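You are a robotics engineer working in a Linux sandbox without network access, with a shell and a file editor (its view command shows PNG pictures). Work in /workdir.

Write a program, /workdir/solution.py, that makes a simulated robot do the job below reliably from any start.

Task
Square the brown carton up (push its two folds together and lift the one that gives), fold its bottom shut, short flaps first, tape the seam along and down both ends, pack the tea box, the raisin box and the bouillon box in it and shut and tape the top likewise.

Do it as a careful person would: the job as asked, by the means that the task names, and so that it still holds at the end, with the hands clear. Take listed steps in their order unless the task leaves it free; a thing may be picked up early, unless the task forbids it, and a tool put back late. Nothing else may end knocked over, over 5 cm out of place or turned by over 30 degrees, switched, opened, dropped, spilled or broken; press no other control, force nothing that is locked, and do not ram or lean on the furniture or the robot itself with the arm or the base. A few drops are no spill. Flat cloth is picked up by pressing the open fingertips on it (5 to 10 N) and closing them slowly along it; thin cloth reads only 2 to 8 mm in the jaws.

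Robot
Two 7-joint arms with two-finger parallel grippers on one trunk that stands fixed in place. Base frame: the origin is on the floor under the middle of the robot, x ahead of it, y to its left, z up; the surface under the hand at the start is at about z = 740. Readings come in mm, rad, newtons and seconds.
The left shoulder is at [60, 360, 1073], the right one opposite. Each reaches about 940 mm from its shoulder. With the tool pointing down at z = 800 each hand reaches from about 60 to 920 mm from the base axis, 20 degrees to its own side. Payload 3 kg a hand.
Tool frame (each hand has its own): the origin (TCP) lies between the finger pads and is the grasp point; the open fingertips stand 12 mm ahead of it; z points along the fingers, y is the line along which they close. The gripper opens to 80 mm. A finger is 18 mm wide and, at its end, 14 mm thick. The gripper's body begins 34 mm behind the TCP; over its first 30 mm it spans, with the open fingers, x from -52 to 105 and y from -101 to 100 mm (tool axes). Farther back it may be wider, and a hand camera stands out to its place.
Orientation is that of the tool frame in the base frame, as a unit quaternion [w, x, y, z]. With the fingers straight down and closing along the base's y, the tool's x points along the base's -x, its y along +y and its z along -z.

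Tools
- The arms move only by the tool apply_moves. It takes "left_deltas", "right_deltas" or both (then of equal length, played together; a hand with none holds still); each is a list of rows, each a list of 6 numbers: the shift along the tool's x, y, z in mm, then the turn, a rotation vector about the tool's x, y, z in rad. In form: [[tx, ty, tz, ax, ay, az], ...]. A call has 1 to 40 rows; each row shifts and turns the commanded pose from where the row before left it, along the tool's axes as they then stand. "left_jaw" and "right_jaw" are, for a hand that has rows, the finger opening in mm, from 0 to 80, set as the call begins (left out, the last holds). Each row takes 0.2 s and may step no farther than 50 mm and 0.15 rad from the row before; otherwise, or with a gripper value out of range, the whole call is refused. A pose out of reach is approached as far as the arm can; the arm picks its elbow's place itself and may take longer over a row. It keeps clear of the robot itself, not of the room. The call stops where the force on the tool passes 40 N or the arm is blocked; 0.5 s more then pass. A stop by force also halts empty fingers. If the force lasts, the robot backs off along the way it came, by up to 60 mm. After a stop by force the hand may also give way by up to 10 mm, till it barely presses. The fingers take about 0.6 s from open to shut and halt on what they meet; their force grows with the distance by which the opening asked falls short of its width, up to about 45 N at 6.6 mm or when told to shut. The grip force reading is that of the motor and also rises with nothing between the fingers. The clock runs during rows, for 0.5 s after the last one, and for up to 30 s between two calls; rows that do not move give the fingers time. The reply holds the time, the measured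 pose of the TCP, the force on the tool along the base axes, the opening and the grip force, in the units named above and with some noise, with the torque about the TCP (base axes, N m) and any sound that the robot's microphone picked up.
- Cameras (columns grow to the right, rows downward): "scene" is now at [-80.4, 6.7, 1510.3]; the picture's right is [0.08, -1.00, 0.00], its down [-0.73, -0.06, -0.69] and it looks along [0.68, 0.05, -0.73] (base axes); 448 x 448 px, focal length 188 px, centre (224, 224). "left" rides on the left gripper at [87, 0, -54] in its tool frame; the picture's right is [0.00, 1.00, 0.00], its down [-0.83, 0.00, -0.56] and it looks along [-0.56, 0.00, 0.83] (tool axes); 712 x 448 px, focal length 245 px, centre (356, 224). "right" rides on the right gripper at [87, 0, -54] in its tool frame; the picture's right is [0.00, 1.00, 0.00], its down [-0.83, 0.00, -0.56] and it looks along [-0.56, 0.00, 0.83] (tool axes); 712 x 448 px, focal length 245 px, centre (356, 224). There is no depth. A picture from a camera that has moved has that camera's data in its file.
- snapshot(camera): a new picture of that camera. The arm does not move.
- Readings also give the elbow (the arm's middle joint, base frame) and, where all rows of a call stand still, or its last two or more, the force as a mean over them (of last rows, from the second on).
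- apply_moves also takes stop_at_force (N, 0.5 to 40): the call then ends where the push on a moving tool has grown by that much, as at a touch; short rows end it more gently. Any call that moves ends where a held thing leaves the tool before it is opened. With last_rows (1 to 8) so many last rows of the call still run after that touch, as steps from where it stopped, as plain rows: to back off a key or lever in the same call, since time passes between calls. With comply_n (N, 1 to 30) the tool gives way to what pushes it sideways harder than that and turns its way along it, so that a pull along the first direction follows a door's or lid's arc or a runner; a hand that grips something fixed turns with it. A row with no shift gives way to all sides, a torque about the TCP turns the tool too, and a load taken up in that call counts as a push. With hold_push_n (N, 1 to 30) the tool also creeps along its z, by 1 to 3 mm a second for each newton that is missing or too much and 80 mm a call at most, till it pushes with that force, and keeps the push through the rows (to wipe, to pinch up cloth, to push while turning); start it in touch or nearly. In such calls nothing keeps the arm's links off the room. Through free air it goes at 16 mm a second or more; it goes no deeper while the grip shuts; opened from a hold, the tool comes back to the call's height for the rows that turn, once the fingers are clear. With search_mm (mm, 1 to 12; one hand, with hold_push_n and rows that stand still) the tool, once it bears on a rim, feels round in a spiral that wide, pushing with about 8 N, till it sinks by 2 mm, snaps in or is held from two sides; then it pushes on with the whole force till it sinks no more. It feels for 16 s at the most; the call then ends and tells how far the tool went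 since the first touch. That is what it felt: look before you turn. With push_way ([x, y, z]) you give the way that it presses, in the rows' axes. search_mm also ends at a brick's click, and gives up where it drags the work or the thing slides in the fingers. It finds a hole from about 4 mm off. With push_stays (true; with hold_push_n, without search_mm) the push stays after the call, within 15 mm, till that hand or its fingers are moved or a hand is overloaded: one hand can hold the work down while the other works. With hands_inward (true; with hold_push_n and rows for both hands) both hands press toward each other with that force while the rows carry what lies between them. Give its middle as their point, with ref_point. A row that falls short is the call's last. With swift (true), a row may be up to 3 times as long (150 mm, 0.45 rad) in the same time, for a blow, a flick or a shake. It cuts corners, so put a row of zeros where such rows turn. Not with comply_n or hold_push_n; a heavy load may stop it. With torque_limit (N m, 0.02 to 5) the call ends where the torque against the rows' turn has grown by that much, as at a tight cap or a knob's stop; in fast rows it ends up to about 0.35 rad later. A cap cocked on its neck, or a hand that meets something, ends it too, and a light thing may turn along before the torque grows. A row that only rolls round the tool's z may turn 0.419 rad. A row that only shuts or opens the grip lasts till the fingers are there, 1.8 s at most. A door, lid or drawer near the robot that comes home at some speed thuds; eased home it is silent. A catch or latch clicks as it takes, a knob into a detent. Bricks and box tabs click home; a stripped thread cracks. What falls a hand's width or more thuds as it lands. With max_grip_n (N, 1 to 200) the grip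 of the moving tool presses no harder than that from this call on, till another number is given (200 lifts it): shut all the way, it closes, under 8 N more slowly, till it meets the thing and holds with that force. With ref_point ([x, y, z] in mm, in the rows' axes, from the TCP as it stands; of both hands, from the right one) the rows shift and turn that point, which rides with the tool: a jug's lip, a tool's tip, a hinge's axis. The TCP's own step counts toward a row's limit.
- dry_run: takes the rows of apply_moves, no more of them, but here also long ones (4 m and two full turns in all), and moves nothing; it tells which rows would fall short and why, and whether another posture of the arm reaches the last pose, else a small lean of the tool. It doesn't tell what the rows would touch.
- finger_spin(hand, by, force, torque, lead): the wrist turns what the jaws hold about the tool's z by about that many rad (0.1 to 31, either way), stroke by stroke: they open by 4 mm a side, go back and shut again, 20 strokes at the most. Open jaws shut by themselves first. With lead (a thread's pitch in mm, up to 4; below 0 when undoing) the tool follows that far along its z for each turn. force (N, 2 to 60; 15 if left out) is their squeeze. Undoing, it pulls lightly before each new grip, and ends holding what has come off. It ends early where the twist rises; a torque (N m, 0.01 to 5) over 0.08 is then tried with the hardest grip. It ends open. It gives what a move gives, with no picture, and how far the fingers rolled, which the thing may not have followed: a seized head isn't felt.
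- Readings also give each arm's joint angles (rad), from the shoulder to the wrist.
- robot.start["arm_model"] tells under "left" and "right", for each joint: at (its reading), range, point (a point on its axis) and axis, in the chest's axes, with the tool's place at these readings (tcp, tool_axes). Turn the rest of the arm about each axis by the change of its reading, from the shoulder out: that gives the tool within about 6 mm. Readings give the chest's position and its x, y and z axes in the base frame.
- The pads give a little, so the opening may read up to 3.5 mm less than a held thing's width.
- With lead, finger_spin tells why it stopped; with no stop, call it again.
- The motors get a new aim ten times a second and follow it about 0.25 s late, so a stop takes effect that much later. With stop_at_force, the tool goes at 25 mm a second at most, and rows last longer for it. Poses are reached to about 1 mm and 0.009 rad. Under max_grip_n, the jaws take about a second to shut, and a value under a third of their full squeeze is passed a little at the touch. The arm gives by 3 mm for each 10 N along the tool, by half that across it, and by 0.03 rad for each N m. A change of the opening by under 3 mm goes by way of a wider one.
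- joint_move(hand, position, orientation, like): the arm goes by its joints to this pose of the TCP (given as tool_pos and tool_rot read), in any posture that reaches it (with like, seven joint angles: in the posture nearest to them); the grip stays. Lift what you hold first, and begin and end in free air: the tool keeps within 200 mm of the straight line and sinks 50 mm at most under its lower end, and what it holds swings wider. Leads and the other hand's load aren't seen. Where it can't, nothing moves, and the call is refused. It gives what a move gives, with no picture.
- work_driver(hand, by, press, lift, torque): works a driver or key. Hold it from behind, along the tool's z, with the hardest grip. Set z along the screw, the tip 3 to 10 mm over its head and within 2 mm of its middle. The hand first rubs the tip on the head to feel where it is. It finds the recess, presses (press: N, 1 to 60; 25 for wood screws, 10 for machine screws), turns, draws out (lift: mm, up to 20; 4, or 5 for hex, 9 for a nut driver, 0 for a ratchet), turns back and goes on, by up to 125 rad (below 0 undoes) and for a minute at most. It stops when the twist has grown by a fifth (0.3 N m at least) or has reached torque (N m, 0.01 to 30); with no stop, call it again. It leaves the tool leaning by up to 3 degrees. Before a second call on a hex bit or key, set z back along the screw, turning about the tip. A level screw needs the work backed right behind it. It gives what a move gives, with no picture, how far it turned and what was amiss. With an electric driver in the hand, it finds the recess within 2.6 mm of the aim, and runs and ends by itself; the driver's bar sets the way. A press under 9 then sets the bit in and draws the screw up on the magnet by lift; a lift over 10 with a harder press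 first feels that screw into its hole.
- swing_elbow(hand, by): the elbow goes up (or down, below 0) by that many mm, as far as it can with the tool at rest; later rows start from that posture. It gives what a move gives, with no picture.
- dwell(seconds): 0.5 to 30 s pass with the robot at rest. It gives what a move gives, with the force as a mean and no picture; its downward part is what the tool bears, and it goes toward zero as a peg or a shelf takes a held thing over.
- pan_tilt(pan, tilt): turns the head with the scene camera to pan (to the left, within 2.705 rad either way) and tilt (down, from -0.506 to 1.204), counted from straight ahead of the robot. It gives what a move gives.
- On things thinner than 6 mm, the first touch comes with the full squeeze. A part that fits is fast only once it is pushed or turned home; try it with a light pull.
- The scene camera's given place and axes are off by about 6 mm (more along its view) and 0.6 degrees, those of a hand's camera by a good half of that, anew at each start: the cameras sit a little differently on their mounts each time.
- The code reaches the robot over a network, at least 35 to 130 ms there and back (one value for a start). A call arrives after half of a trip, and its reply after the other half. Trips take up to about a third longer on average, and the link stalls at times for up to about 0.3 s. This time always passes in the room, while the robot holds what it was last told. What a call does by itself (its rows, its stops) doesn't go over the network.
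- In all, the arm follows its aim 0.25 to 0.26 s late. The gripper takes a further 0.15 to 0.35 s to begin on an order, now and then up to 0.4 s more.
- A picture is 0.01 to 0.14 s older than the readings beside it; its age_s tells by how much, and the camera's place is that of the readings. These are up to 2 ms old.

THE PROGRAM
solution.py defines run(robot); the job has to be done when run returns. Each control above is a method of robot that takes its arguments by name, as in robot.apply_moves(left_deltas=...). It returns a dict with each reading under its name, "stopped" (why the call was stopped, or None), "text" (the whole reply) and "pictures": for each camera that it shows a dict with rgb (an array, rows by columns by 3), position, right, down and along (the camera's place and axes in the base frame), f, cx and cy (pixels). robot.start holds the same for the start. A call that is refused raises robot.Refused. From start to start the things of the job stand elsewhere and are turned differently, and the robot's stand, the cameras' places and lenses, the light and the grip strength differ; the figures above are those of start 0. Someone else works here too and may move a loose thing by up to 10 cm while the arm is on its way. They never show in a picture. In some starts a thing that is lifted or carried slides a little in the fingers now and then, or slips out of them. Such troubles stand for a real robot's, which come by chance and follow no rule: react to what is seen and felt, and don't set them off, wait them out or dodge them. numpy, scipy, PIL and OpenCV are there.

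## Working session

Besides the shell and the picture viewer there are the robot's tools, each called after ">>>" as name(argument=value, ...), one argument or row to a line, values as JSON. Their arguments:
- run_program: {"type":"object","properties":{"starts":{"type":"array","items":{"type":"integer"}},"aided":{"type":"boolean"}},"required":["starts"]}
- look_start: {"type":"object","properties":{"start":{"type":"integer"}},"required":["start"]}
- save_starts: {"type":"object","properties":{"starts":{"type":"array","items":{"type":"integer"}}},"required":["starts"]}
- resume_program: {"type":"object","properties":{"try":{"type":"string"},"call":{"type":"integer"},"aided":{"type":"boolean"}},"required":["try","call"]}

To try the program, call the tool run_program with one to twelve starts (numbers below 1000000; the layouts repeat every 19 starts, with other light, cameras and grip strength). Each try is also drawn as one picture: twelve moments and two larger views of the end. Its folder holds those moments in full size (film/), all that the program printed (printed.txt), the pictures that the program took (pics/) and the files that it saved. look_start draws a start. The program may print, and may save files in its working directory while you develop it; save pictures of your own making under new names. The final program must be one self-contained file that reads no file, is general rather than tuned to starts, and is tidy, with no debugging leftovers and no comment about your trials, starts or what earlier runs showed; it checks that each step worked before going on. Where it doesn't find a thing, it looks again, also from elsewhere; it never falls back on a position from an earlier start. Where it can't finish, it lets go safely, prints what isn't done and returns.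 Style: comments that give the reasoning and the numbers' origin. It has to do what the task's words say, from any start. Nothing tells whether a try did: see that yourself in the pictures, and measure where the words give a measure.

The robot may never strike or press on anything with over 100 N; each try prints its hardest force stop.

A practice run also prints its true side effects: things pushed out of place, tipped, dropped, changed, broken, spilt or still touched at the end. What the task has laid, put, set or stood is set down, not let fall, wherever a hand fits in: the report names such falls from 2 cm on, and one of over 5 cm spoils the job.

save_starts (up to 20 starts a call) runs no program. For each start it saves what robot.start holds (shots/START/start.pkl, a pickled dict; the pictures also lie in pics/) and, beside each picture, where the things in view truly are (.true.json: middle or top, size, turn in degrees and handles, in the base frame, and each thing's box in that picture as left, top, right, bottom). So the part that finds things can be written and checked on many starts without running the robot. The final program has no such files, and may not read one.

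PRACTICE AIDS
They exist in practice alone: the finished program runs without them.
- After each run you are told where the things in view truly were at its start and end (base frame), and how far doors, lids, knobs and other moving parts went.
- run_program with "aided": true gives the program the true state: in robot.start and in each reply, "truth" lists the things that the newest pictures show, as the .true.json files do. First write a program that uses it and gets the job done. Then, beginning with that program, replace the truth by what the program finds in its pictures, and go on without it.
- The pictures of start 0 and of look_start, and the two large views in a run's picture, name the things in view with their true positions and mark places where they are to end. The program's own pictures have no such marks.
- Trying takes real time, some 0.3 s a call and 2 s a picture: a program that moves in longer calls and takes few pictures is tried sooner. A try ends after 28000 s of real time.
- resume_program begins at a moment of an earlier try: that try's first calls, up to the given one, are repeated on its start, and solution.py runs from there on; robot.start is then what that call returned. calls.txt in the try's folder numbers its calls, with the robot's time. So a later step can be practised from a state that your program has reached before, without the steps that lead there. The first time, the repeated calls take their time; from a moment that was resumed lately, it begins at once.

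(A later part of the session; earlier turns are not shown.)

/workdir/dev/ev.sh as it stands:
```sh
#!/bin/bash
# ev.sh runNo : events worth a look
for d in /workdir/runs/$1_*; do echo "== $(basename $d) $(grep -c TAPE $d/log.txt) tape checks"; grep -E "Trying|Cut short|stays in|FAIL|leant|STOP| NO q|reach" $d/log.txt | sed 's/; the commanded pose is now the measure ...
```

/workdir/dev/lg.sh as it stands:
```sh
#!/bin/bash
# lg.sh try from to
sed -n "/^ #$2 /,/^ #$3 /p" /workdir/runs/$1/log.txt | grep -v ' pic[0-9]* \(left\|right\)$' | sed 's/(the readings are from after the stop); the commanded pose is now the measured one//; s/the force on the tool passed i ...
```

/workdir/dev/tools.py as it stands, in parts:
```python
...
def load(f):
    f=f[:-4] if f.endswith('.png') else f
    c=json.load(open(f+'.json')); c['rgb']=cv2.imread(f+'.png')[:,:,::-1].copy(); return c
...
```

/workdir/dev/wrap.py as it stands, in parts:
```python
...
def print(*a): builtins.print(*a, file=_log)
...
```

>>> run_program(
  starts=[324,325,326,327,328,329,330,331,332,333,334,335],
  aided=true,
)

```text
start 324: the program ran to its end; ended at 674 s after 327 calls; force stops 0; side effects: none; picture: runs/104_start324/film.png
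truly, at the start (base frame, mm): brown carton middle [773.0, -269.0, 742.0], turned -111.0 degrees; tea box middle [723.0, 14.0, 760.0], turned 32.0 degrees; brown carton inside top [731.0, -253.0, 818.0], turned -111.0 degrees; raisin box middle [832.0, -16.0, 755.0], turned -99.0 degrees; bouillon box middle [746.0, 189.0, 756.0], turned 85.0 degrees; brown carton back bottom flap middle [635.0, -376.0, 751.0], turned to 0.0 degrees (shut 90.0, open 0.0); brown carton right bottom flap middle [628.0, -405.0, 744.0], turned to -0.0 degrees (shut 90.0, open 0.0); brown carton front bottom flap middle [690.0, -237.0, 742.0], turned to 0.0 degrees (shut 90.0, open 0.0); brown carton left bottom flap middle [705.0, -210.0, 748.0], turned to 0.0 degrees (shut 90.0, open 0.0); brown carton back wall middle [718.0, -409.0, 751.0], turned to 178.0 degrees (shut 90.0, open 0.0)
truly, at the end (base frame, mm): brown carton middle [668.0, 52.0, 792.0], turned 0.0 degrees; brown carton front top flap middle [668.0, 14.0, 843.0], turned to 90.3 degrees (shut 90.0, open 0.0); brown carton back top flap middle [675.0, -63.0, 843.0], turned to 90.1 degrees (shut 90.0, open 0.0); brown carton left top flap middle [603.0, -23.0, 839.0], turned to 90.0 degrees (shut 90.0, open 0.0); brown carton back wall middle [674.0, -102.0, 792.0], turned to 92.6 degrees (shut 90.0, open 0.0); brown carton right top flap middle [740.0, -27.0, 839.0], turned to 90.0 degrees (shut 90.0, open 0.0); brown carton left wall middle [565.0, -25.0, 792.0], turned to 87.4 degrees (shut 90.0, open 0.0); brown carton right wall middle [778.0, -25.0, 792.0], turned to 87.4 degrees (shut 90.0, open 0.0)
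truly, parts that move: brown carton back bottom flap turns from 90 (shut) to 0 (open) degrees: 0 at the start, -0.6 to 90.3 on the way, 90 at the end; brown carton right bottom flap turns from 90 (shut) to 0 (open) degrees: -0 at the start, -0 to 115.2 on the way, 89.7 at the end; brown carton front bottom flap turns from 90 (shut) to 0 (open) degrees: 0 at the start, -0.8 to 90.3 on the way, 90 at the end; brown carton left bottom flap turns from 90 (shut) to 0 (open) degrees: 0 at the start, 0 to 114.6 on the way, 89.7 at the end; brown carton back wall turns from 90 (shut) to 0 (open) degrees: 178 at the start, 46.7 to 178 on the way, 92.6 at the end; brown carton left wall turns from 90 (shut) to 0 (open) degrees: 2 at the start, 2 to 133.3 on the way, 87.4 at the end; brown carton back top flap turns from 90 (shut) to 0 (open) degrees: 0 at the start, -0.8 to 90.3 on the way, 90.1 at the end; brown carton front top flap turns from 90 (shut) to 0 (open) degrees: 0 at the start, -125.7 to 90.3 on the way, 90.3 at the end
ok

start 325: the program ran to its end; ended at 663 s after 329 calls; force stops 0; side effects: none; picture: runs/104_start325/film.png
truly, at the start (base frame, mm): brown carton middle [651.0, -151.0, 742.0], turned -89.0 degrees; tea box middle [619.0, 147.0, 760.0], turned -176.0 degrees; brown carton inside top [606.0, -152.0, 818.0], turned -89.0 degrees; raisin box middle [745.0, 49.0, 755.0], turned 168.0 degrees; bouillon box middle [765.0, 165.0, 756.0], turned -156.0 degrees; brown carton back bottom flap middle [566.0, -303.0, 751.0], turned to 0.0 degrees (shut 90.0, open 0.0); brown carton back wall middle [655.0, -301.0, 751.0], turned to 178.0 degrees (shut 90.0, open 0.0); brown carton front bottom flap middle [562.0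, -153.0, 742.0], turned to 0.0 degrees (shut 90.0, open 0.0); brown carton back top flap middle [744.0, -298.0, 751.0], turned to 0.0 degrees (shut 90.0, open 0.0); brown carton left bottom flap middle [565.0, -123.0, 748.0], turned to 0.0 degrees (shut 90.0, open 0.0); brown carton left wall middle [650.0, -121.0, 748.0], turned to 2.0 degrees (shut 90.0, open 0.0); brown carton front top flap middle [740.0, -149.0, 742.0], turned to 0.0 degrees (shut 90.0, open 0.0); brown carton left top flap middle [735.0, -119.0, 748.0], turned to 0.0 degrees (shut 90.0, open 0.0); red tape gun middle [768.0, -516.0, 769.0], turned 24.0 degrees
truly, at the end (base frame, mm): brown carton middle [641.0, 51.0, 792.0], turned 0.0 degrees; brown carton front top flap middle [641.0, 12.0, 843.0], turned to 90.3 degrees (shut 90.0, open 0.0); brown carton back top flap middle [648.0, -65.0, 843.0], turned to 90.2 degrees (shut 90.0, open 0.0); brown carton left top flap middle [576.0, -25.0, 839.0], turned to 90.0 degrees (shut 90.0, open 0.0); brown carton back wall middle [648.0, -103.0, 792.0], turned to 92.6 degrees (shut 90.0, open 0.0); brown carton right top flap middle [713.0, -27.0, 839.0], turned to 90.0 degrees (shut 90.0, open 0.0); brown carton left wall middle [537.0, -27.0, 792.0], turned to 87.4 degrees (shut 90.0, open 0.0); brown carton right wall middle [751.0, -26.0, 792.0], turned to 87.4 degrees (shut 90.0, open 0.0)
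truly, parts that move: brown carton back bottom flap turns from 90 (shut) to 0 (open) degrees: 0 at the start, -0.9 to 90.3 on the way, 90 at the end; brown carton back wall turns from 90 (shut) to 0 (open) degrees: 178 at the start, 46.2 to 178 on the way, 92.6 at the end; brown carton front bottom flap turns from 90 (shut) to 0 (open) degrees: 0 at the start, -0.8 to 90.3 on the way, 90 at the end; brown carton back top flap turns from 90 (shut) to 0 (open) degrees: 0 at the start, -0.7 to 90.3 on the way, 90.2 at the end; brown carton left bottom flap turns from 90 (shut) to 0 (open) degrees: 0 at the start, 0 to 113.6 on the way, 89.7 at the end; brown carton left wall turns from 90 (shut) to 0 (open) degrees: 2 at the start, 2 to 133.8 on the way, 87.4 at the end; brown carton front top flap turns from 90 (shut) to 0 (open) degrees: 0 at the start, -125.6 to 90.3 on the way, 90.3 at the end; brown carton left top flap turns from 90 (shut) to 0 (open) degrees: 0 at the start, -116.7 to 116.3 on the way, 90 at the end
ok

start 326: the program ran to its end; ended at 669 s after 318 calls; force stops 0; side effects: none; picture: runs/104_start326/film.png
truly, at the start (base frame, mm): brown carton middle [690.0, -118.0, 742.0], turned -78.0 degrees; tea box middle [630.0, 177.0, 760.0], turned 78.0 degrees; brown carton inside top [646.0, -127.0, 818.0], turned -78.0 degrees; raisin box middle [734.0, 76.0, 755.0], turned 23.0 degrees; bouillon box middle [729.0, 185.0, 756.0], turned -151.0 degrees; brown carton back bottom flap middle [634.0, -283.0, 751.0], turned to 0.0 degrees (shut 90.0, open 0.0); brown carton front bottom flap middle [603.0, -136.0, 742.0], turned to 0.0 degrees (shut 90.0, open 0.0); brown carton left bottom flap middle [601.0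, -106.0, 748.0], turned to 0.0 degrees (shut 90.0, open 0.0); brown carton back wall middle [721.0, -265.0, 751.0], turned to 178.0 degrees (shut 90.0, open 0.0); brown carton left wall middle [684.0, -89.0, 748.0], turned to 2.0 degrees (shut 90.0, open 0.0); brown carton left top flap middle [767.0, -71.0, 748.0], turned to 0.0 degrees (shut 90.0, open 0.0); brown carton back top flap middle [808.0, -246.0, 751.0], turned to 0.0 degrees (shut 90.0, open 0.0); brown carton front top flap middle [777.0, -100.0, 742.0], turned to 0.0 degrees (shut 90.0, open 0.0); red tape gun middle [736.0, -501.0, 769.0], turned 15.0 degrees
truly, at the end (base frame, mm): brown carton middle [641.0, 52.0, 792.0], turned 0.0 degrees; brown carton front top flap middle [641.0, 14.0, 843.0], turned to 90.3 degrees (shut 90.0, open 0.0); brown carton back top flap middle [648.0, -64.0, 843.0], turned to 90.2 degrees (shut 90.0, open 0.0); brown carton left top flap middle [576.0, -24.0, 839.0], turned to 90.0 degrees (shut 90.0, open 0.0); brown carton back wall middle [648.0, -102.0, 792.0], turned to 92.6 degrees (shut 90.0, open 0.0); brown carton right top flap middle [713.0, -26.0, 839.0], turned to 90.0 degrees (shut 90.0, open 0.0); brown carton left wall middle [538.0, -26.0, 792.0], turned to 87.4 degrees (shut 90.0, open 0.0); brown carton right wall middle [751.0, -25.0, 792.0], turned to 87.4 degrees (shut 90.0, open 0.0)
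truly, parts that move: brown carton back bottom flap turns from 90 (shut) to 0 (open) degrees: 0 at the start, -1 to 90.3 on the way, 90 at the end; brown carton front bottom flap turns from 90 (shut) to 0 (open) degrees: 0 at the start, -1.2 to 90.3 on the way, 90 at the end; brown carton left bottom flap turns from 90 (shut) to 0 (open) degrees: 0 at the start, 0 to 112.7 on the way, 89.7 at the end; brown carton back wall turns from 90 (shut) to 0 (open) degrees: 178 at the start, 48.7 to 178 on the way, 92.6 at the end; brown carton left wall turns from 90 (shut) to 0 (open) degrees: 2 at the start, 2 to 131.3 on the way, 87.4 at the end; brown carton left top flap turns from 90 (shut) to 0 (open) degrees: 0 at the start, -116.4 to 116.7 on the way, 90 at the end; brown carton back top flap turns from 90 (shut) to 0 (open) degrees: 0 at the start, -1 to 90.3 on the way, 90.2 at the end; brown carton front top flap turns from 90 (shut) to 0 (open) degrees: 0 at the start, -126.5 to 90.3 on the way, 90.3 at the end
ok

start 327: the program ran to its end; ended at 703 s after 328 calls; force stops 0; side effects: none; picture: runs/104_start327/film.png
truly, at the start (base frame, mm): brown carton middle [748.0, -197.0, 742.0], turned -114.0 degrees; tea box middle [828.0, 200.0, 760.0], turned 73.0 degrees; brown carton inside top [707.0, -179.0, 818.0], turned -114.0 degrees; raisin box middle [820.0, 20.0, 755.0], turned 123.0 degrees; bouillon box middle [609.0, 25.0, 756.0], turned 47.0 degrees; brown carton back bottom flap middle [607.0, -299.0, 751.0], turned to 0.0 degrees (shut 90.0, open 0.0); brown carton front bottom flap middle [667.0, -161.0, 742.0], turned to 0.0 degrees (shut 90.0, open 0.0); brown carton left bottom flap middle [682.0, -135.0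, 748.0], turned to 0.0 degrees (shut 90.0, open 0.0); brown carton back wall middle [688.0, -334.0, 751.0], turned to 178.0 degrees (shut 90.0, open 0.0); brown carton left wall middle [760.0, -169.0, 748.0], turned to 2.0 degrees (shut 90.0, open 0.0)
truly, at the end (base frame, mm): brown carton middle [643.0, 48.0, 792.0], turned 0.0 degrees; brown carton front top flap middle [643.0, 10.0, 843.0], turned to 90.3 degrees (shut 90.0, open 0.0); brown carton back top flap middle [650.0, -67.0, 843.0], turned to 90.1 degrees (shut 90.0, open 0.0); brown carton left top flap middle [578.0, -27.0, 839.0], turned to 90.0 degrees (shut 90.0, open 0.0); brown carton back wall middle [651.0, -105.0, 792.0], turned to 92.6 degrees (shut 90.0, open 0.0); brown carton right top flap middle [716.0, -29.0, 839.0], turned to 90.0 degrees (shut 90.0, open 0.0); brown carton left wall middle [540.0, -29.0, 792.0], turned to 87.4 degrees (shut 90.0, open 0.0); brown carton right wall middle [754.0, -28.0, 792.0], turned to 87.4 degrees (shut 90.0, open 0.0)
truly, parts that move: brown carton back bottom flap turns from 90 (shut) to 0 (open) degrees: 0 at the start, -0.9 to 90.3 on the way, 90 at the end; brown carton front bottom flap turns from 90 (shut) to 0 (open) degrees: 0 at the start, -1.1 to 90.3 on the way, 90 at the end; brown carton left bottom flap turns from 90 (shut) to 0 (open) degrees: 0 at the start, 0 to 113.8 on the way, 89.7 at the end; brown carton back wall turns from 90 (shut) to 0 (open) degrees: 178 at the start, 48.5 to 178 on the way, 92.6 at the end; brown carton left wall turns from 90 (shut) to 0 (open) degrees: 2 at the start, 2 to 131.5 on the way, 87.4 at the end; brown carton back top flap turns from 90 (shut) to 0 (open) degrees: 0 at the start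, -0.8 to 90.3 on the way, 90.1 at the end; brown carton front top flap turns from 90 (shut) to 0 (open) degrees: 0 at the start, -124 to 90.3 on the way, 90.3 at the end; brown carton left top flap turns from 90 (shut) to 0 (open) degrees: 0 at the start, -118.9 to 113.8 on the way, 90 at the end
ok

start 328: the program ran to its end; ended at 658 s after 313 calls; force stops 0; side effects: none; picture: runs/104_start328/film.png
truly, at the start (base frame, mm): brown carton middle [720.0, -195.0, 742.0], turned -90.0 degrees; tea box middle [591.0, 68.0, 760.0], turned 70.0 degrees; brown carton inside top [675.0, -195.0, 818.0], turned -90.0 degrees; raisin box middle [767.0, 200.0, 755.0], turned 56.0 degrees; bouillon box middle [791.0, 104.0, 756.0], turned 174.0 degrees; brown carton back bottom flap middle [631.0, -345.0, 751.0], turned to 0.0 degrees (shut 90.0, open 0.0); brown carton back wall middle [720.0, -345.0, 751.0], turned to 178.0 degrees (shut 90.0, open 0.0); brown carton front bottom flap middle [631.0, -195.0, 742.0], turned to 0.0 degrees (shut 90.0, open 0.0); brown carton left bottom flap middle [635.0, -165.0, 748.0], turned to 0.0 degrees (shut 90.0, open 0.0); brown carton back top flap middle [809.0, -345.0, 751.0], turned to 0.0 degrees (shut 90.0, open 0.0); brown carton left wall middle [720.0, -165.0, 748.0], turned to 2.0 degrees (shut 90.0, open 0.0); red tape gun middle [754.0, -616.0, 769.0], turned 10.0 degrees; brown carton front top flap middle [809.0, -195.0, 742.0], turned to 0.0 degrees (shut 90.0, open 0.0); brown carton left top flap middle [805.0, -165.0, 748.0], turned to 0.0 degrees (shut 90.0, open 0.0)
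truly, at the end (base frame, mm): brown carton middle [646.0, 47.0, 792.0], turned 0.0 degrees; brown carton back top flap middle [653.0, -68.0, 843.0], turned to 90.2 degrees (shut 90.0, open 0.0); brown carton front top flap middle [646.0, 9.0, 843.0], turned to 90.3 degrees (shut 90.0, open 0.0); brown carton left top flap middle [581.0, -28.0, 839.0], turned to 90.0 degrees (shut 90.0, open 0.0); brown carton back wall middle [652.0, -106.0, 792.0], turned to 92.6 degrees (shut 90.0, open 0.0); brown carton right top flap middle [718.0, -31.0, 839.0], turned to 90.0 degrees (shut 90.0, open 0.0); brown carton left wall middle [543.0, -29.0, 792.0], turned to 87.4 degrees (shut 90.0, open 0.0); brown carton right wall middle [756.0, -30.0, 792.0], turned to 87.4 degrees (shut 90.0, open 0.0)
truly, parts that move: brown carton back bottom flap turns from 90 (shut) to 0 (open) degrees: 0 at the start, -1.5 to 90.3 on the way, 90 at the end; brown carton back wall turns from 90 (shut) to 0 (open) degrees: 178 at the start, 45.2 to 178 on the way, 92.6 at the end; brown carton front bottom flap turns from 90 (shut) to 0 (open) degrees: 0 at the start, -1.4 to 90.3 on the way, 90 at the end; brown carton left bottom flap turns from 90 (shut) to 0 (open) degrees: 0 at the start, 0 to 114.7 on the way, 89.7 at the end; brown carton back top flap turns from 90 (shut) to 0 (open) degrees: 0 at the start, -1 to 90.3 on the way, 90.2 at the end; brown carton left wall turns from 90 (shut) to 0 (open) degrees: 2 at the start, 2 to 134.8 on the way, 87.4 at the end; brown carton front top flap turns from 90 (shut) to 0 (open) degrees: 0 at the start, -127 to 90.3 on the way, 90.3 at the end; brown carton left top flap turns from 90 (shut) to 0 (open) degrees: 0 at the start, -117.2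 to 117.9 on the way, 90 at the end
ok

start 329: the program ran to its end; ended at 671 s after 320 calls; force stops 0; side effects: none; picture: runs/104_start329/film.png
truly, at the start (base frame, mm): brown carton middle [665.0, -10.0, 742.0], turned -94.0 degrees; tea box middle [907.0, 113.0, 760.0], turned -10.0 degrees; brown carton inside top [620.0, -7.0, 818.0], turned -94.0 degrees; raisin box middle [873.0, 258.0, 755.0], turned 142.0 degrees; bouillon box middle [665.0, 230.0, 756.0], turned 61.0 degrees; brown carton back bottom flap middle [565.0, -153.0, 751.0], turned to 0.0 degrees (shut 90.0, open 0.0); brown carton back wall middle [653.0, -160.0, 751.0], turned to 178.0 degrees (shut 90.0, open 0.0); brown carton front bottom flap middle [576.0, -3.0, 742.0], turned to 0.0 degrees (shut 90.0, open 0.0); brown carton back top flap middle [742.0, -166.0, 751.0], turned to 0.0 degrees (shut 90.0, open 0.0); brown carton left bottom flap middle [582.0, 26.0, 748.0], turned to 0.0 degrees (shut 90.0, open 0.0); brown carton left wall middle [667.0, 20.0, 748.0], turned to 2.0 degrees (shut 90.0, open 0.0); brown carton front top flap middle [753.0, -17.0, 742.0], turned to 0.0 degrees (shut 90.0, open 0.0); brown carton left top flap middle [752.0, 14.0, 748.0], turned to 0.0 degrees (shut 90.0, open 0.0); red tape gun middle [774.0, -449.0, 769.0], turned 34.0 degrees
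truly, at the end (base frame, mm): brown carton middle [642.0, 49.0, 792.0], turned 0.0 degrees; brown carton front top flap middle [642.0, 11.0, 843.0], turned to 90.3 degrees (shut 90.0, open 0.0); brown carton back top flap middle [650.0, -66.0, 843.0], turned to 90.1 degrees (shut 90.0, open 0.0); brown carton left top flap middle [577.0, -26.0, 839.0], turned to 90.0 degrees (shut 90.0, open 0.0); brown carton back wall middle [650.0, -104.0, 792.0], turned to 92.6 degrees (shut 90.0, open 0.0); brown carton right top flap middle [715.0, -29.0, 839.0], turned to 90.0 degrees (shut 90.0, open 0.0); brown carton left wall middle [539.0, -28.0, 792.0], turned to 87.4 degrees (shut 90.0, open 0.0); brown carton right wall middle [753.0, -27.0, 792.0], turned to 87.4 degrees (shut 90.0, open 0.0); red tape gun middle [778.0, -447.0, 769.0], turned 34.0 degrees
truly, parts that move: brown carton back bottom flap turns from 90 (shut) to 0 (open) degrees: 0 at the start, -0.6 to 90.3 on the way, 90 at the end; brown carton back wall turns from 90 (shut) to 0 (open) degrees: 178 at the start, 45.9 to 178 on the way, 92.6 at the end; brown carton front bottom flap turns from 90 (shut) to 0 (open) degrees: 0 at the start, -0.7 to 90.3 on the way, 90 at the end; brown carton back top flap turns from 90 (shut) to 0 (open) degrees: 0 at the start, -1.2 to 90.3 on the way, 90.1 at the end; brown carton left bottom flap turns from 90 (shut) to 0 (open) degrees: 0 at the start, 0 to 114.2 on the way, 89.7 at the end; brown carton left wall turns from 90 (shut) to 0 (open) degrees: 2 at the start, 2 to 134.1 on the way, 87.4 at the end; brown carton front top flap turns from 90 (shut) to 0 (open) degrees: 0 at the start, -127.4 to 90.3 on the way, 90.3 at the end; brown carton left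 top flap turns from 90 (shut) to 0 (open) degrees: 0 at the start, -117 to 116.6 on the way, 90 at the end
ok

start 330: the program ran to its end; ended at 693 s after 328 calls; force stops 0; side effects: none; picture: runs/104_start330/film.png
truly, at the start (base frame, mm): tea box middle [632.0, 131.0, 760.0], turned 120.0 degrees; brown carton inside top [794.0, -224.0, 818.0], turned -159.0 degrees; raisin box middle [727.0, -18.0, 755.0], turned 151.0 degrees; bouillon box middle [773.0, 170.0, 756.0], turned 154.0 degrees; brown carton right bottom flap middle [611.0, -252.0, 744.0], turned to -0.0 degrees (shut 90.0, open 0.0); brown carton back bottom flap middle [638.0, -237.0, 751.0], turned to 0.0 degrees (shut 90.0, open 0.0); brown carton right wall middle [642.0, -331.0, 744.0], turned to 2.0 degrees (shut 90.0, open 0.0); brown carton back wall middle [670.0, -320.0, 751.0], turned to 178.0 degrees (shut 90.0, open 0.0); brown carton back top flap middle [703.0, -403.0, 751.0], turned to 0.0 degrees (shut 90.0, open 0.0); brown carton front bottom flap middle [778.0, -183.0, 742.0], turned to 0.0 degrees (shut 90.0, open 0.0); brown carton left bottom flap middle [807.0, -176.0, 748.0], turned to 0.0 degrees (shut 90.0, open 0.0)
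truly, at the end (base frame, mm): brown carton middle [644.0, 54.0, 792.0], turned 0.0 degrees; brown carton front top flap middle [643.0, 15.0, 843.0], turned to 90.3 degrees (shut 90.0, open 0.0); brown carton back top flap middle [650.0, -62.0, 843.0], turned to 90.2 degrees (shut 90.0, open 0.0); brown carton left top flap middle [578.0, -22.0, 839.0], turned to 90.0 degrees (shut 90.0, open 0.0); brown carton back wall middle [650.0, -100.0, 792.0], turned to 92.6 degrees (shut 90.0, open 0.0); brown carton right top flap middle [715.0, -25.0, 839.0], turned to 90.0 degrees (shut 90.0, open 0.0); brown carton left wall middle [540.0, -23.0, 792.0], turned to 87.4 degrees (shut 90.0, open 0.0); brown carton right wall middle [753.0, -24.0, 792.0], turned to 87.4 degrees (shut 90.0, open 0.0)
truly, parts that move: brown carton right bottom flap turns from 90 (shut) to 0 (open) degrees: -0 at the start, -0 to 114 on the way, 89.7 at the end; brown carton back bottom flap turns from 90 (shut) to 0 (open) degrees: 0 at the start, -1 to 90.3 on the way, 90 at the end; brown carton right wall turns from 90 (shut) to 0 (open) degrees: 2 at the start, 2 to 133.6 on the way, 87.4 at the end; brown carton back wall turns from 90 (shut) to 0 (open) degrees: 178 at the start, 46.4 to 178 on the way, 92.6 at the end; brown carton back top flap turns from 90 (shut) to 0 (open) degrees: 0 at the start, -1 to 90.3 on the way, 90.2 at the end; brown carton front bottom flap turns from 90 (shut) to 0 (open) degrees: 0 at the start, -1.1 to 90.3 on the way, 90 at the end; brown carton left bottom flap turns from 90 (shut) to 0 (open) degrees: 0 at the start, 0 to 114.6 on the way, 89.7 at the end; brown carton front top flap turns from 90 (shut) to 0 (open) degrees: 0 at the start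, -128.1 to 90.3 on the way, 90.3 at the end
ok

start 331: the program ran to its end; ended at 694 s after 311 calls; force stops 0; side effects: none; picture: runs/104_start331/film.png
truly, at the start (base frame, mm): brown carton middle [646.0, -267.0, 742.0], turned -66.0 degrees; tea box middle [647.0, 83.0, 760.0], turned 167.0 degrees; brown carton inside top [605.0, -285.0, 818.0], turned -66.0 degrees; raisin box middle [622.0, -84.0, 755.0], turned -161.0 degrees; bouillon box middle [772.0, 46.0, 756.0], turned 171.0 degrees; brown carton back bottom flap middle [624.0, -440.0, 751.0], turned to 0.0 degrees (shut 90.0, open 0.0); brown carton front bottom flap middle [564.0, -302.0, 742.0], turned to 0.0 degrees (shut 90.0, open 0.0); brown carton left bottom flap middle [556.0, -273.0, 748.0], turned to 0.0 degrees (shut 90.0, open 0.0); brown carton back wall middle [706.0, -404.0, 751.0], turned to 178.0 degrees (shut 90.0, open 0.0); brown carton left wall middle [633.0, -239.0, 748.0], turned to 2.0 degrees (shut 90.0, open 0.0); brown carton left top flap middle [711.0, -205.0, 748.0], turned to 0.0 degrees (shut 90.0, open 0.0); brown carton back top flap middle [787.0, -368.0, 751.0], turned to 0.0 degrees (shut 90.0, open 0.0)
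truly, at the end (base frame, mm): brown carton middle [643.0, 50.0, 792.0], turned 1.0 degrees; brown carton front top flap middle [643.0, 12.0, 843.0], turned to 90.3 degrees (shut 90.0, open 0.0); brown carton back top flap middle [651.0, -65.0, 843.0], turned to 90.1 degrees (shut 90.0, open 0.0); brown carton left top flap middle [579.0, -26.0, 839.0], turned to 90.0 degrees (shut 90.0, open 0.0); brown carton back wall middle [651.0, -103.0, 792.0], turned to 92.6 degrees (shut 90.0, open 0.0); brown carton right top flap middle [716.0, -27.0, 839.0], turned to 90.0 degrees (shut 90.0, open 0.0); brown carton left wall middle [540.0, -28.0, 792.0], turned to 87.4 degrees (shut 90.0, open 0.0); brown carton right wall middle [754.0, -25.0, 792.0], turned to 87.4 degrees (shut 90.0, open 0.0); leaflet middle [977.0, -199.0, 873.0], turned -81.0 degrees
truly, parts that move: brown carton back bottom flap turns from 90 (shut) to 0 (open) degrees: 0 at the start, -0.3 to 90.3 on the way, 90 at the end; brown carton front bottom flap turns from 90 (shut) to 0 (open) degrees: 0 at the start, -0.4 to 90.3 on the way, 90 at the end; brown carton left bottom flap turns from 90 (shut) to 0 (open) degrees: 0 at the start, 0 to 114 on the way, 89.7 at the end; brown carton back wall turns from 90 (shut) to 0 (open) degrees: 178 at the start, 46.1 to 178 on the way, 92.6 at the end; brown carton left wall turns from 90 (shut) to 0 (open) degrees: 2 at the start, 2 to 133.9 on the way, 87.4 at the end; brown carton left top flap turns from 90 (shut) to 0 (open) degrees: 0 at the start, -116.1 to 115 on the way, 90 at the end; brown carton back top flap turns from 90 (shut) to 0 (open) degrees: 0 at the start, -0.8 to 90.3 on the way, 90.1 at the end; brown carton front top flap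 turns from 90 (shut) to 0 (open) degrees: 0 at the start, -124.1 to 90.3 on the way, 90.3 at the end
ok

start 332: the program ran to its end; ended at 694 s after 323 calls; force stops 0; side effects: none; picture: runs/104_start332/film.png
truly, at the start (base frame, mm): tea box middle [590.0, -45.0, 760.0], turned -165.0 degrees; brown carton inside top [797.0, -232.0, 818.0], turned -172.0 degrees; raisin box middle [793.0, -64.0, 755.0], turned -75.0 degrees; bouillon box middle [754.0, 132.0, 756.0], turned 164.0 degrees; brown carton right top flap middle [637.0, -385.0, 744.0], turned to -0.0 degrees (shut 90.0, open 0.0); brown carton right wall middle [625.0, -301.0, 744.0], turned to 2.0 degrees (shut 90.0, open 0.0); brown carton back top flap middle [667.0, -385.0, 751.0], turned to 0.0 degrees (shut 90.0, open 0.0); brown carton back wall middle [655.0, -297.0, 751.0], turned to 178.0 degrees (shut 90.0, open 0.0); brown carton right bottom flap middle [613.0, -217.0, 744.0], turned to -0.0 degrees (shut 90.0, open 0.0); brown carton back bottom flap middle [642.0, -209.0, 751.0], turned to 0.0 degrees (shut 90.0, open 0.0); brown carton front top flap middle [816.0, -364.0, 742.0], turned to 0.0 degrees (shut 90.0, open 0.0); brown carton left top flap middle [845.0, -356.0, 748.0], turned to 0.0 degrees (shut 90.0, open 0.0); brown carton left wall middle [833.0, -271.0, 748.0], turned to 2.0 degrees (shut 90.0, open 0.0); brown carton front bottom flap middle [791.0, -188.0, 742.0], turned to 0.0 degrees (shut 90.0, open 0.0); brown carton left bottom flap middle [821.0, -187.0, 748.0], turned to 0.0 degrees (shut 90.0, open 0.0); red tape gun middle [754.0, -666.0, 769.0], turned 10.0 degrees
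truly, at the end (base frame, mm): brown carton middle [645.0, 54.0, 792.0], turned 0.0 degrees; brown carton front top flap middle [645.0, 16.0, 843.0], turned to 90.3 degrees (shut 90.0, open 0.0); brown carton back top flap middle [652.0, -61.0, 843.0], turned to 90.2 degrees (shut 90.0, open 0.0); brown carton left top flap middle [580.0, -21.0, 839.0], turned to 90.0 degrees (shut 90.0, open 0.0); brown carton back wall middle [652.0, -99.0, 792.0], turned to 92.6 degrees (shut 90.0, open 0.0); brown carton right top flap middle [717.0, -24.0, 839.0], turned to 90.0 degrees (shut 90.0, open 0.0); brown carton left wall middle [542.0, -22.0, 792.0], turned to 87.4 degrees (shut 90.0, open 0.0); brown carton right wall middle [755.0, -23.0, 792.0], turned to 87.4 degrees (shut 90.0, open 0.0)
truly, parts that move: brown carton right top flap turns from 90 (shut) to 0 (open) degrees: -0 at the start, -117 to 108.5 on the way, 90 at the end; brown carton right wall turns from 90 (shut) to 0 (open) degrees: 2 at the start, 2 to 133.5 on the way, 87.4 at the end; brown carton back top flap turns from 90 (shut) to 0 (open) degrees: 0 at the start, -1.7 to 90.3 on the way, 90.2 at the end; brown carton back wall turns from 90 (shut) to 0 (open) degrees: 178 at the start, 46.5 to 178 on the way, 92.6 at the end; brown carton right bottom flap turns from 90 (shut) to 0 (open) degrees: -0 at the start, -0 to 113.1 on the way, 89.7 at the end; brown carton back bottom flap turns from 90 (shut) to 0 (open) degrees: 0 at the start, -1.3 to 90.3 on the way, 90 at the end; brown carton front top flap turns from 90 (shut) to 0 (open) degrees: 0 at the start, -126.4 to 90.3 on the way, 90.3 at the end; brown carton left top flap turns from 90 (shut) to 0 (open) degrees: 0 at the start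, -116.3 to 116 on the way, 90 at the end
ok

start 333: the program ran to its end; ended at 640 s after 302 calls; force stops 0; side effects: none; picture: runs/104_start333/film.png
truly, at the start (base frame, mm): brown carton middle [689.0, -179.0, 742.0], turned -83.0 degrees; tea box middle [648.0, 134.0, 760.0], turned 91.0 degrees; brown carton inside top [645.0, -184.0, 818.0], turned -83.0 degrees; raisin box middle [791.0, 62.0, 755.0], turned -11.0 degrees; bouillon box middle [601.0, 7.0, 756.0], turned -8.0 degrees; brown carton front bottom flap middle [601.0, -190.0, 742.0], turned to 0.0 degrees (shut 90.0, open 0.0); brown carton left bottom flap middle [601.0, -159.0, 748.0], turned to 0.0 degrees (shut 90.0, open 0.0); brown carton back bottom flap middle [619.0, -339.0, 751.0], turned to 0.0 degrees (shut 90.0, open 0.0); brown carton left wall middle [685.0, -149.0, 748.0], turned to 2.0 degrees (shut 90.0, open 0.0); brown carton back wall middle [707.0, -328.0, 751.0], turned to 178.0 degrees (shut 90.0, open 0.0); brown carton left top flap middle [770.0, -139.0, 748.0], turned to 0.0 degrees (shut 90.0, open 0.0)
truly, at the end (base frame, mm): brown carton middle [641.0, 48.0, 792.0], turned 0.0 degrees; brown carton front top flap middle [641.0, 10.0, 843.0], turned to 90.3 degrees (shut 90.0, open 0.0); brown carton back top flap middle [648.0, -67.0, 843.0], turned to 90.1 degrees (shut 90.0, open 0.0); brown carton left top flap middle [576.0, -27.0, 839.0], turned to 90.0 degrees (shut 90.0, open 0.0); brown carton back wall middle [648.0, -105.0, 792.0], turned to 92.5 degrees (shut 90.0, open 0.0); brown carton right top flap middle [713.0, -30.0, 839.0], turned to 90.0 degrees (shut 90.0, open 0.0); brown carton left wall middle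 [538.0, -29.0, 792.0], turned to 87.5 degrees (shut 90.0, open 0.0); brown carton right wall middle [751.0, -28.0, 792.0], turned to 87.5 degrees (shut 90.0, open 0.0)
truly, parts that move: brown carton front bottom flap turns from 90 (shut) to 0 (open) degrees: 0 at the start, -0.9 to 90.3 on the way, 90 at the end; brown carton left bottom flap turns from 90 (shut) to 0 (open) degrees: 0 at the start, 0 to 111.5 on the way, 89.7 at the end; brown carton back bottom flap turns from 90 (shut) to 0 (open) degrees: 0 at the start, -0.5 to 90.3 on the way, 90 at the end; brown carton left wall turns from 90 (shut) to 0 (open) degrees: 2 at the start, 2 to 133.4 on the way, 87.5 at the end; brown carton back wall turns from 90 (shut) to 0 (open) degrees: 178 at the start, 46.6 to 178 on the way, 92.5 at the end; brown carton left top flap turns from 90 (shut) to 0 (open) degrees: 0 at the start, -117.9 to 114.1 on the way, 90 at the end; brown carton back top flap turns from 90 (shut) to 0 (open) degrees: 0 at the start, -1.1 to 90.3 on the way, 90.1 at the end; brown carton front top flap turns from 90 (shut) to 0 (open) degrees: 0 at the start, -127.7 to 90.3 on the way, 90.3 at the end
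ok

start 334: the program ran to its end; ended at 663 s after 311 calls; force stops 0; side effects: none; picture: runs/104_start334/film.png
truly, at the start (base frame, mm): brown carton middle [687.0, -156.0, 742.0], turned -70.0 degrees; tea box middle [723.0, 234.0, 760.0], turned 23.0 degrees; brown carton inside top [645.0, -171.0, 818.0], turned -70.0 degrees; raisin box middle [677.0, 65.0, 755.0], turned 135.0 degrees; bouillon box middle [847.0, 206.0, 756.0], turned -61.0 degrees; brown carton back bottom flap middle [654.0, -327.0, 751.0], turned to 0.0 degrees (shut 90.0, open 0.0); brown carton front bottom flap middle [604.0, -185.0, 742.0], turned to 0.0 degrees (shut 90.0, open 0.0); brown carton left bottom flap middle [597.0, -156.0, 748.0], turned to 0.0 degrees (shut 90.0, open 0.0); brown carton back wall middle [737.0, -297.0, 751.0], turned to 178.0 degrees (shut 90.0, open 0.0); brown carton left wall middle [677.0, -127.0, 748.0], turned to 2.0 degrees (shut 90.0, open 0.0); brown carton back top flap middle [821.0, -267.0, 751.0], turned to 0.0 degrees (shut 90.0, open 0.0); brown carton front top flap middle [771.0, -126.0, 742.0], turned to 0.0 degrees (shut 90.0, open 0.0); brown carton left top flap middle [757.0, -99.0, 748.0], turned to 0.0 degrees (shut 90.0, open 0.0); red tape gun middle [804.0, -525.0, 769.0], turned 11.0 degrees
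truly, at the end (base frame, mm): brown carton middle [666.0, 51.0, 792.0], turned 0.0 degrees; brown carton front top flap middle [666.0, 13.0, 843.0], turned to 90.3 degrees (shut 90.0, open 0.0); brown carton back top flap middle [673.0, -64.0, 843.0], turned to 90.1 degrees (shut 90.0, open 0.0); brown carton left top flap middle [601.0, -24.0, 839.0], turned to 90.0 degrees (shut 90.0, open 0.0); brown carton back wall middle [674.0, -102.0, 792.0], turned to 92.6 degrees (shut 90.0, open 0.0); brown carton right top flap middle [739.0, -26.0, 839.0], turned to 90.0 degrees (shut 90.0, open 0.0); brown carton left wall middle [563.0, -26.0, 792.0], turned to 87.4 degrees (shut 90.0, open 0.0); brown carton right wall middle [777.0, -25.0, 792.0], turned to 87.4 degrees (shut 90.0, open 0.0)
truly, parts that move: brown carton back bottom flap turns from 90 (shut) to 0 (open) degrees: 0 at the start, -0.7 to 90.3 on the way, 90 at the end; brown carton front bottom flap turns from 90 (shut) to 0 (open) degrees: 0 at the start, -0.4 to 90.3 on the way, 90 at the end; brown carton left bottom flap turns from 90 (shut) to 0 (open) degrees: 0 at the start, 0 to 112.9 on the way, 89.7 at the end; brown carton back wall turns from 90 (shut) to 0 (open) degrees: 178 at the start, 46.9 to 178 on the way, 92.6 at the end; brown carton left wall turns from 90 (shut) to 0 (open) degrees: 2 at the start, 2 to 133.1 on the way, 87.4 at the end; brown carton back top flap turns from 90 (shut) to 0 (open) degrees: 0 at the start, -0.7 to 90.3 on the way, 90.1 at the end; brown carton front top flap turns from 90 (shut) to 0 (open) degrees: 0 at the start, -125.4 to 90.3 on the way, 90.3 at the end; brown carton left top flap turns from 90 (shut) to 0 (open) degrees: 0 at the start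, -117.7 to 114.5 on the way, 90 at the end
ok

start 335: the program ran to its end; ended at 614 s after 288 calls; force stops 0; side effects: none; picture: runs/104_start335/film.png
truly, at the start (base frame, mm): brown carton middle [711.0, -83.0, 742.0], turned -82.0 degrees; tea box middle [690.0, 248.0, 760.0], turned -150.0 degrees; brown carton inside top [667.0, -89.0, 818.0], turned -82.0 degrees; raisin box middle [867.0, 196.0, 755.0], turned 22.0 degrees; bouillon box middle [686.0, 391.0, 756.0], turned -153.0 degrees; brown carton left bottom flap middle [623.0, -64.0, 748.0], turned to 0.0 degrees (shut 90.0, open 0.0); brown carton front bottom flap middle [623.0, -94.0, 742.0], turned to 0.0 degrees (shut 90.0, open 0.0); brown carton back bottom flap middle [642.0, -243.0, 751.0], turned to 0.0 degrees (shut 90.0, open 0.0); brown carton left wall middle [707.0, -53.0, 748.0], turned to 2.0 degrees (shut 90.0, open 0.0); brown carton back wall middle [731.0, -231.0, 751.0], turned to 178.0 degrees (shut 90.0, open 0.0); brown carton left top flap middle [791.0, -42.0, 748.0], turned to 0.0 degrees (shut 90.0, open 0.0); brown carton front top flap middle [799.0, -71.0, 742.0], turned to 0.0 degrees (shut 90.0, open 0.0); brown carton back top flap middle [819.0, -220.0, 751.0], turned to 0.0 degrees (shut 90.0, open 0.0)
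truly, at the end (base frame, mm): brown carton middle [640.0, 50.0, 792.0], turned 0.0 degrees; brown carton front top flap middle [640.0, 12.0, 843.0], turned to 90.3 degrees (shut 90.0, open 0.0); brown carton back top flap middle [647.0, -65.0, 843.0], turned to 90.1 degrees (shut 90.0, open 0.0); brown carton left top flap middle [575.0, -25.0, 839.0], turned to 90.0 degrees (shut 90.0, open 0.0); brown carton back wall middle [647.0, -103.0, 792.0], turned to 92.6 degrees (shut 90.0, open 0.0); brown carton right top flap middle [712.0, -28.0, 839.0], turned to 90.0 degrees (shut 90.0, open 0.0); brown carton left wall middle [537.0, -27.0, 792.0], turned to 87.4 degrees (shut 90.0, open 0.0); brown carton right wall middle [751.0, -26.0, 792.0], turned to 87.4 degrees (shut 90.0, open 0.0)
truly, parts that move: brown carton left bottom flap turns from 90 (shut) to 0 (open) degrees: 0 at the start, 0 to 115 on the way, 89.7 at the end; brown carton front bottom flap turns from 90 (shut) to 0 (open) degrees: 0 at the start, -0.9 to 90.3 on the way, 90 at the end; brown carton back bottom flap turns from 90 (shut) to 0 (open) degrees: 0 at the start, -0.9 to 90.3 on the way, 90 at the end; brown carton left wall turns from 90 (shut) to 0 (open) degrees: 2 at the start, 2 to 131.4 on the way, 87.4 at the end; brown carton back wall turns from 90 (shut) to 0 (open) degrees: 178 at the start, 48.6 to 178 on the way, 92.6 at the end; brown carton left top flap turns from 90 (shut) to 0 (open) degrees: 0 at the start, -118.3 to 115.4 on the way, 90 at the end; brown carton front top flap turns from 90 (shut) to 0 (open) degrees: 0 at the start, -127.2 to 90.3 on the way, 90.3 at the end; brown carton back top flap turns from 90 (shut) to 0 (open) degrees: 0 at the start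, -0.9 to 90.3 on the way, 90.1 at the end
ok
```

```bash
cd /workdir; dev/ev.sh 104; grep -c slipped runs/104_*/log.txt | grep -v ':0'; for d in runs/104_*; do echo -n "$(grep -c ' open_up ' $d/log.txt) "; done; rm -rf /tmp/src_v3; cp -r src /tmp/src_v3
```

```text
== 104_start324 2 tape checks
== 104_start325 2 tape checks
== 104_start326 2 tape checks
== 104_start327 2 tape checks
 #155 332s lower R(715,-592,801)w0 STOP stopped in row 1 (right hand): the held thing left the tool | gun(748,-575,769)y12 
== 104_start328 2 tape checks
  FIND#33 bouillon box NO (792,104,174) err(1.1 -0.5 -0.1)
== 104_start329 2 tape checks
 #15 30s park L(664,230,824)w0 STOP stopped in row 2 (left hand): the held thing left the tool | bouillon(666,232,756)y61 
== 104_start330 2 tape checks
== 104_start331 2 tape checks
== 104_start332 2 tape checks
== 104_start333 2 tape checks
== 104_start334 2 tape checks
== 104_start335 2 tape checks
Trying again to open the carton: it found no way there; nothing moved
runs/104_start325/log.txt:1
runs/104_start327/log.txt:2
runs/104_start329/log.txt:1
7 7 7 7 11 7 7 7 7 7 7 7 
```

```bash
cd /workdir && grep -n "no way there" -B14 -A14 runs/104_start335/log.txt | grep -v ' pic[0-9]* \(left\|right\)$' | cut -c1-200; dev/lg.sh 104_start328 30 42 330; python3 - <<'E'
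import pickle
J=pickle.load(open('/workdir/runs/104_start335/state.pkl','rb'))['joints']
for n in range(18,40):
    if 'left_joint angles' in J[n]: print(n,J[n]['left_joint angles'],J[n]['right_joint angles'])
E
grep -l "no way there" runs/*/log.txt runs/*/printed.txt
```

```text
21-  FIND#11 raisin box ok q[1.0] (868,196,202) err(0.5 -0.0 0.3)
22- #12 21s take L(868,196,808)w70
23- #13 24s take L(867,196,761)w70
24- #14 25s take L(866,196,761)w54 | raisin(866,196,755)y22 
25- #15 26s park L(867,195,821)w54 | raisin(867,195,815)y22 
26- #16 30s lower L(568,421,804)F(0,1,-2)w54 | raisin(568,421,798)y-90 
27- #17 33s lower L(569,420,761)w54 TOUCH | raisin(569,421,755)y-90 
28- #18 34s release L(569,420,761)w70
29- #19 35s put L(568,421,870)w70
31-  FIND#20 raisin box ok q[1.0] (569,419,90) err(-0.4 -2.1 -0.1)
32-== 2 open the carton (call 20, 35s) corner 2.0
33- #21 38s see_carton L(580,110,1049)w0 R(579,-171,1050)w0
34:Trying again to open the carton: it found no way there; nothing moved
35- #22 40s let_go L(575,122,1098)w0 R(574,-182,1098)w0
36- #23 40s see_carton L(578,110,1051)w0 R(580,-171,1050)w0
37- #24 43s unwind left [0.045, 0.017, 0.368, 2.159, 0.229, 0.787, -0.869]
40-  FIND#26 carton ok q[0.94] (722,-156,98,178,0,0,0,0) err(0.1 0.8 -0.4)
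41- #27 44s see_carton L(579,111,1050)w0 R(580,-170,1050)w0
44-  FIND#29 carton ok q[0.95] (722,-156,98,178,0,0,0,0) err(0.2 0.9 -0.4)
45- #30 47s drag R(730,-153,824)w80
46- #31 50s drag R(730,-153,765)w80 TOUCH
47- #32 54s drag R(650,-99,764)F(3,-3,14)w80 | carton(641,-27,742)y-90 
48- #33 56s drag R(645,-98,887)w80 | carton(639,-27,742)y-90 
 #30 44s put L(644,260,873)w70
  FIND#31 raisin box ok q[1.0] (642,260,90) err(0.2 -2.3 -0.1)
 #32 47s hover L(792,105,875)w80
  FIND#33 bouillon box NO q[0.49, 0.37, 0.49, 0.51, 0.37, 0.51, 0.49, 0.37, 0.49, 0.49, 0.37, 0.49] (792,104,174) err(1.1 -0.5 -0.1)
 #34 50s seek L(792,103,1036)w80
 #35 52s seek L(593,281,1041)w80
  FIND#36 bouillon box ok q[0.83] (790,106,174) err(-0.6 2.2 0.3)
 #37 56s take L(790,107,809)w61
 #38 59s take L(789,105,764)w61
 #39 60s take L(789,106,764)w45 | bouillon(791,106,756)y174 
 #40 62s park L(791,108,827)F(1,0,-2)w45 | bouillon(793,107,819)y174 
 #41 64s lower L(702,340,802)F(-1,0,-1)w45 | bouillon(702,338,794)y91 
 #42 67s lower L(704,340,764)w45 TOUCH | bouillon(703,338,756)y90 
18 [-1.288, 1.002, 0.974, 2.199, -0.871, 0.641, -1.299] [-0.227, 0.337, 0.009, 1.747, -0.003, 1.056, -1.611]
19 [-1.485, 0.862, 1.258, 2.271, -0.702, 0.799, -1.332] [-0.227, 0.337, 0.009, 1.747, -0.003, 1.056, -1.611]
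21 [-1.07, 0.44, 1.562, 2.154, -0.38, 0.801, -0.445] [0.049, -0.045, 0.258, 2.231, 0.278, 0.796, -1.005]
22 [-1.246, 0.459, 1.756, 2.119, -0.367, 0.918, -0.456] [0.038, -0.12, 0.239, 2.182, 0.279, 0.922, -1.011]
23 [-1.079, 0.431, 1.571, 2.155, -0.375, 0.808, -0.45] [0.052, -0.038, 0.255, 2.222, 0.278, 0.799, -1.007]
24 [0.045, 0.017, 0.368, 2.159, 0.229, 0.787, -0.869] [0.052, -0.04, 0.255, 2.222, 0.278, 0.799, -1.007]
27 [0.045, 0.016, 0.37, 2.168, 0.239, 0.77, -0.88] [0.052, -0.04, 0.255, 2.222, 0.278, 0.799, -1.007]
30 [0.045, 0.017, 0.368, 2.168, 0.239, 0.77, -0.88] [0.236, 0.778, 0.077, 1.566, -0.073, 0.798, -0.021]
31 [0.045, 0.017, 0.368, 2.168, 0.239, 0.77, -0.88] [0.241, 0.895, 0.068, 1.531, -0.082, 0.717, -0.017]
32 [0.045, 0.017, 0.368, 2.168, 0.239, 0.77, -0.88] [0.375, 0.756, 0.044, 1.806, -0.068, 0.576, 0.227]
33 [0.045, 0.017, 0.368, 2.168, 0.239, 0.77, -0.88] [0.361, 0.506, 0.065, 1.857, -0.047, 0.78, 0.216]
34 [0.045, 0.017, 0.368, 2.168, 0.239, 0.77, -0.88] [0.108, -0.042, 0.195, 2.227, 0.286, 0.796, -1.019]
37 [0.108, 0.536, 0.305, 1.929, -0.098, 0.658, -1.117] [0.084, 0.415, 0.047, 2.059, -0.316, 0.721, -1.208]
38 [0.157, 0.742, 0.253, 1.876, -0.157, 0.504, -1.084] [0.112, 0.621, 0.014, 2.023, -0.379, 0.555, -1.126]
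39 [0.162, 0.771, 0.246, 1.871, -0.162, 0.483, -1.082] [0.113, 0.651, 0.009, 2.014, -0.386, 0.534, -1.119]
runs/104_start335/log.txt
```

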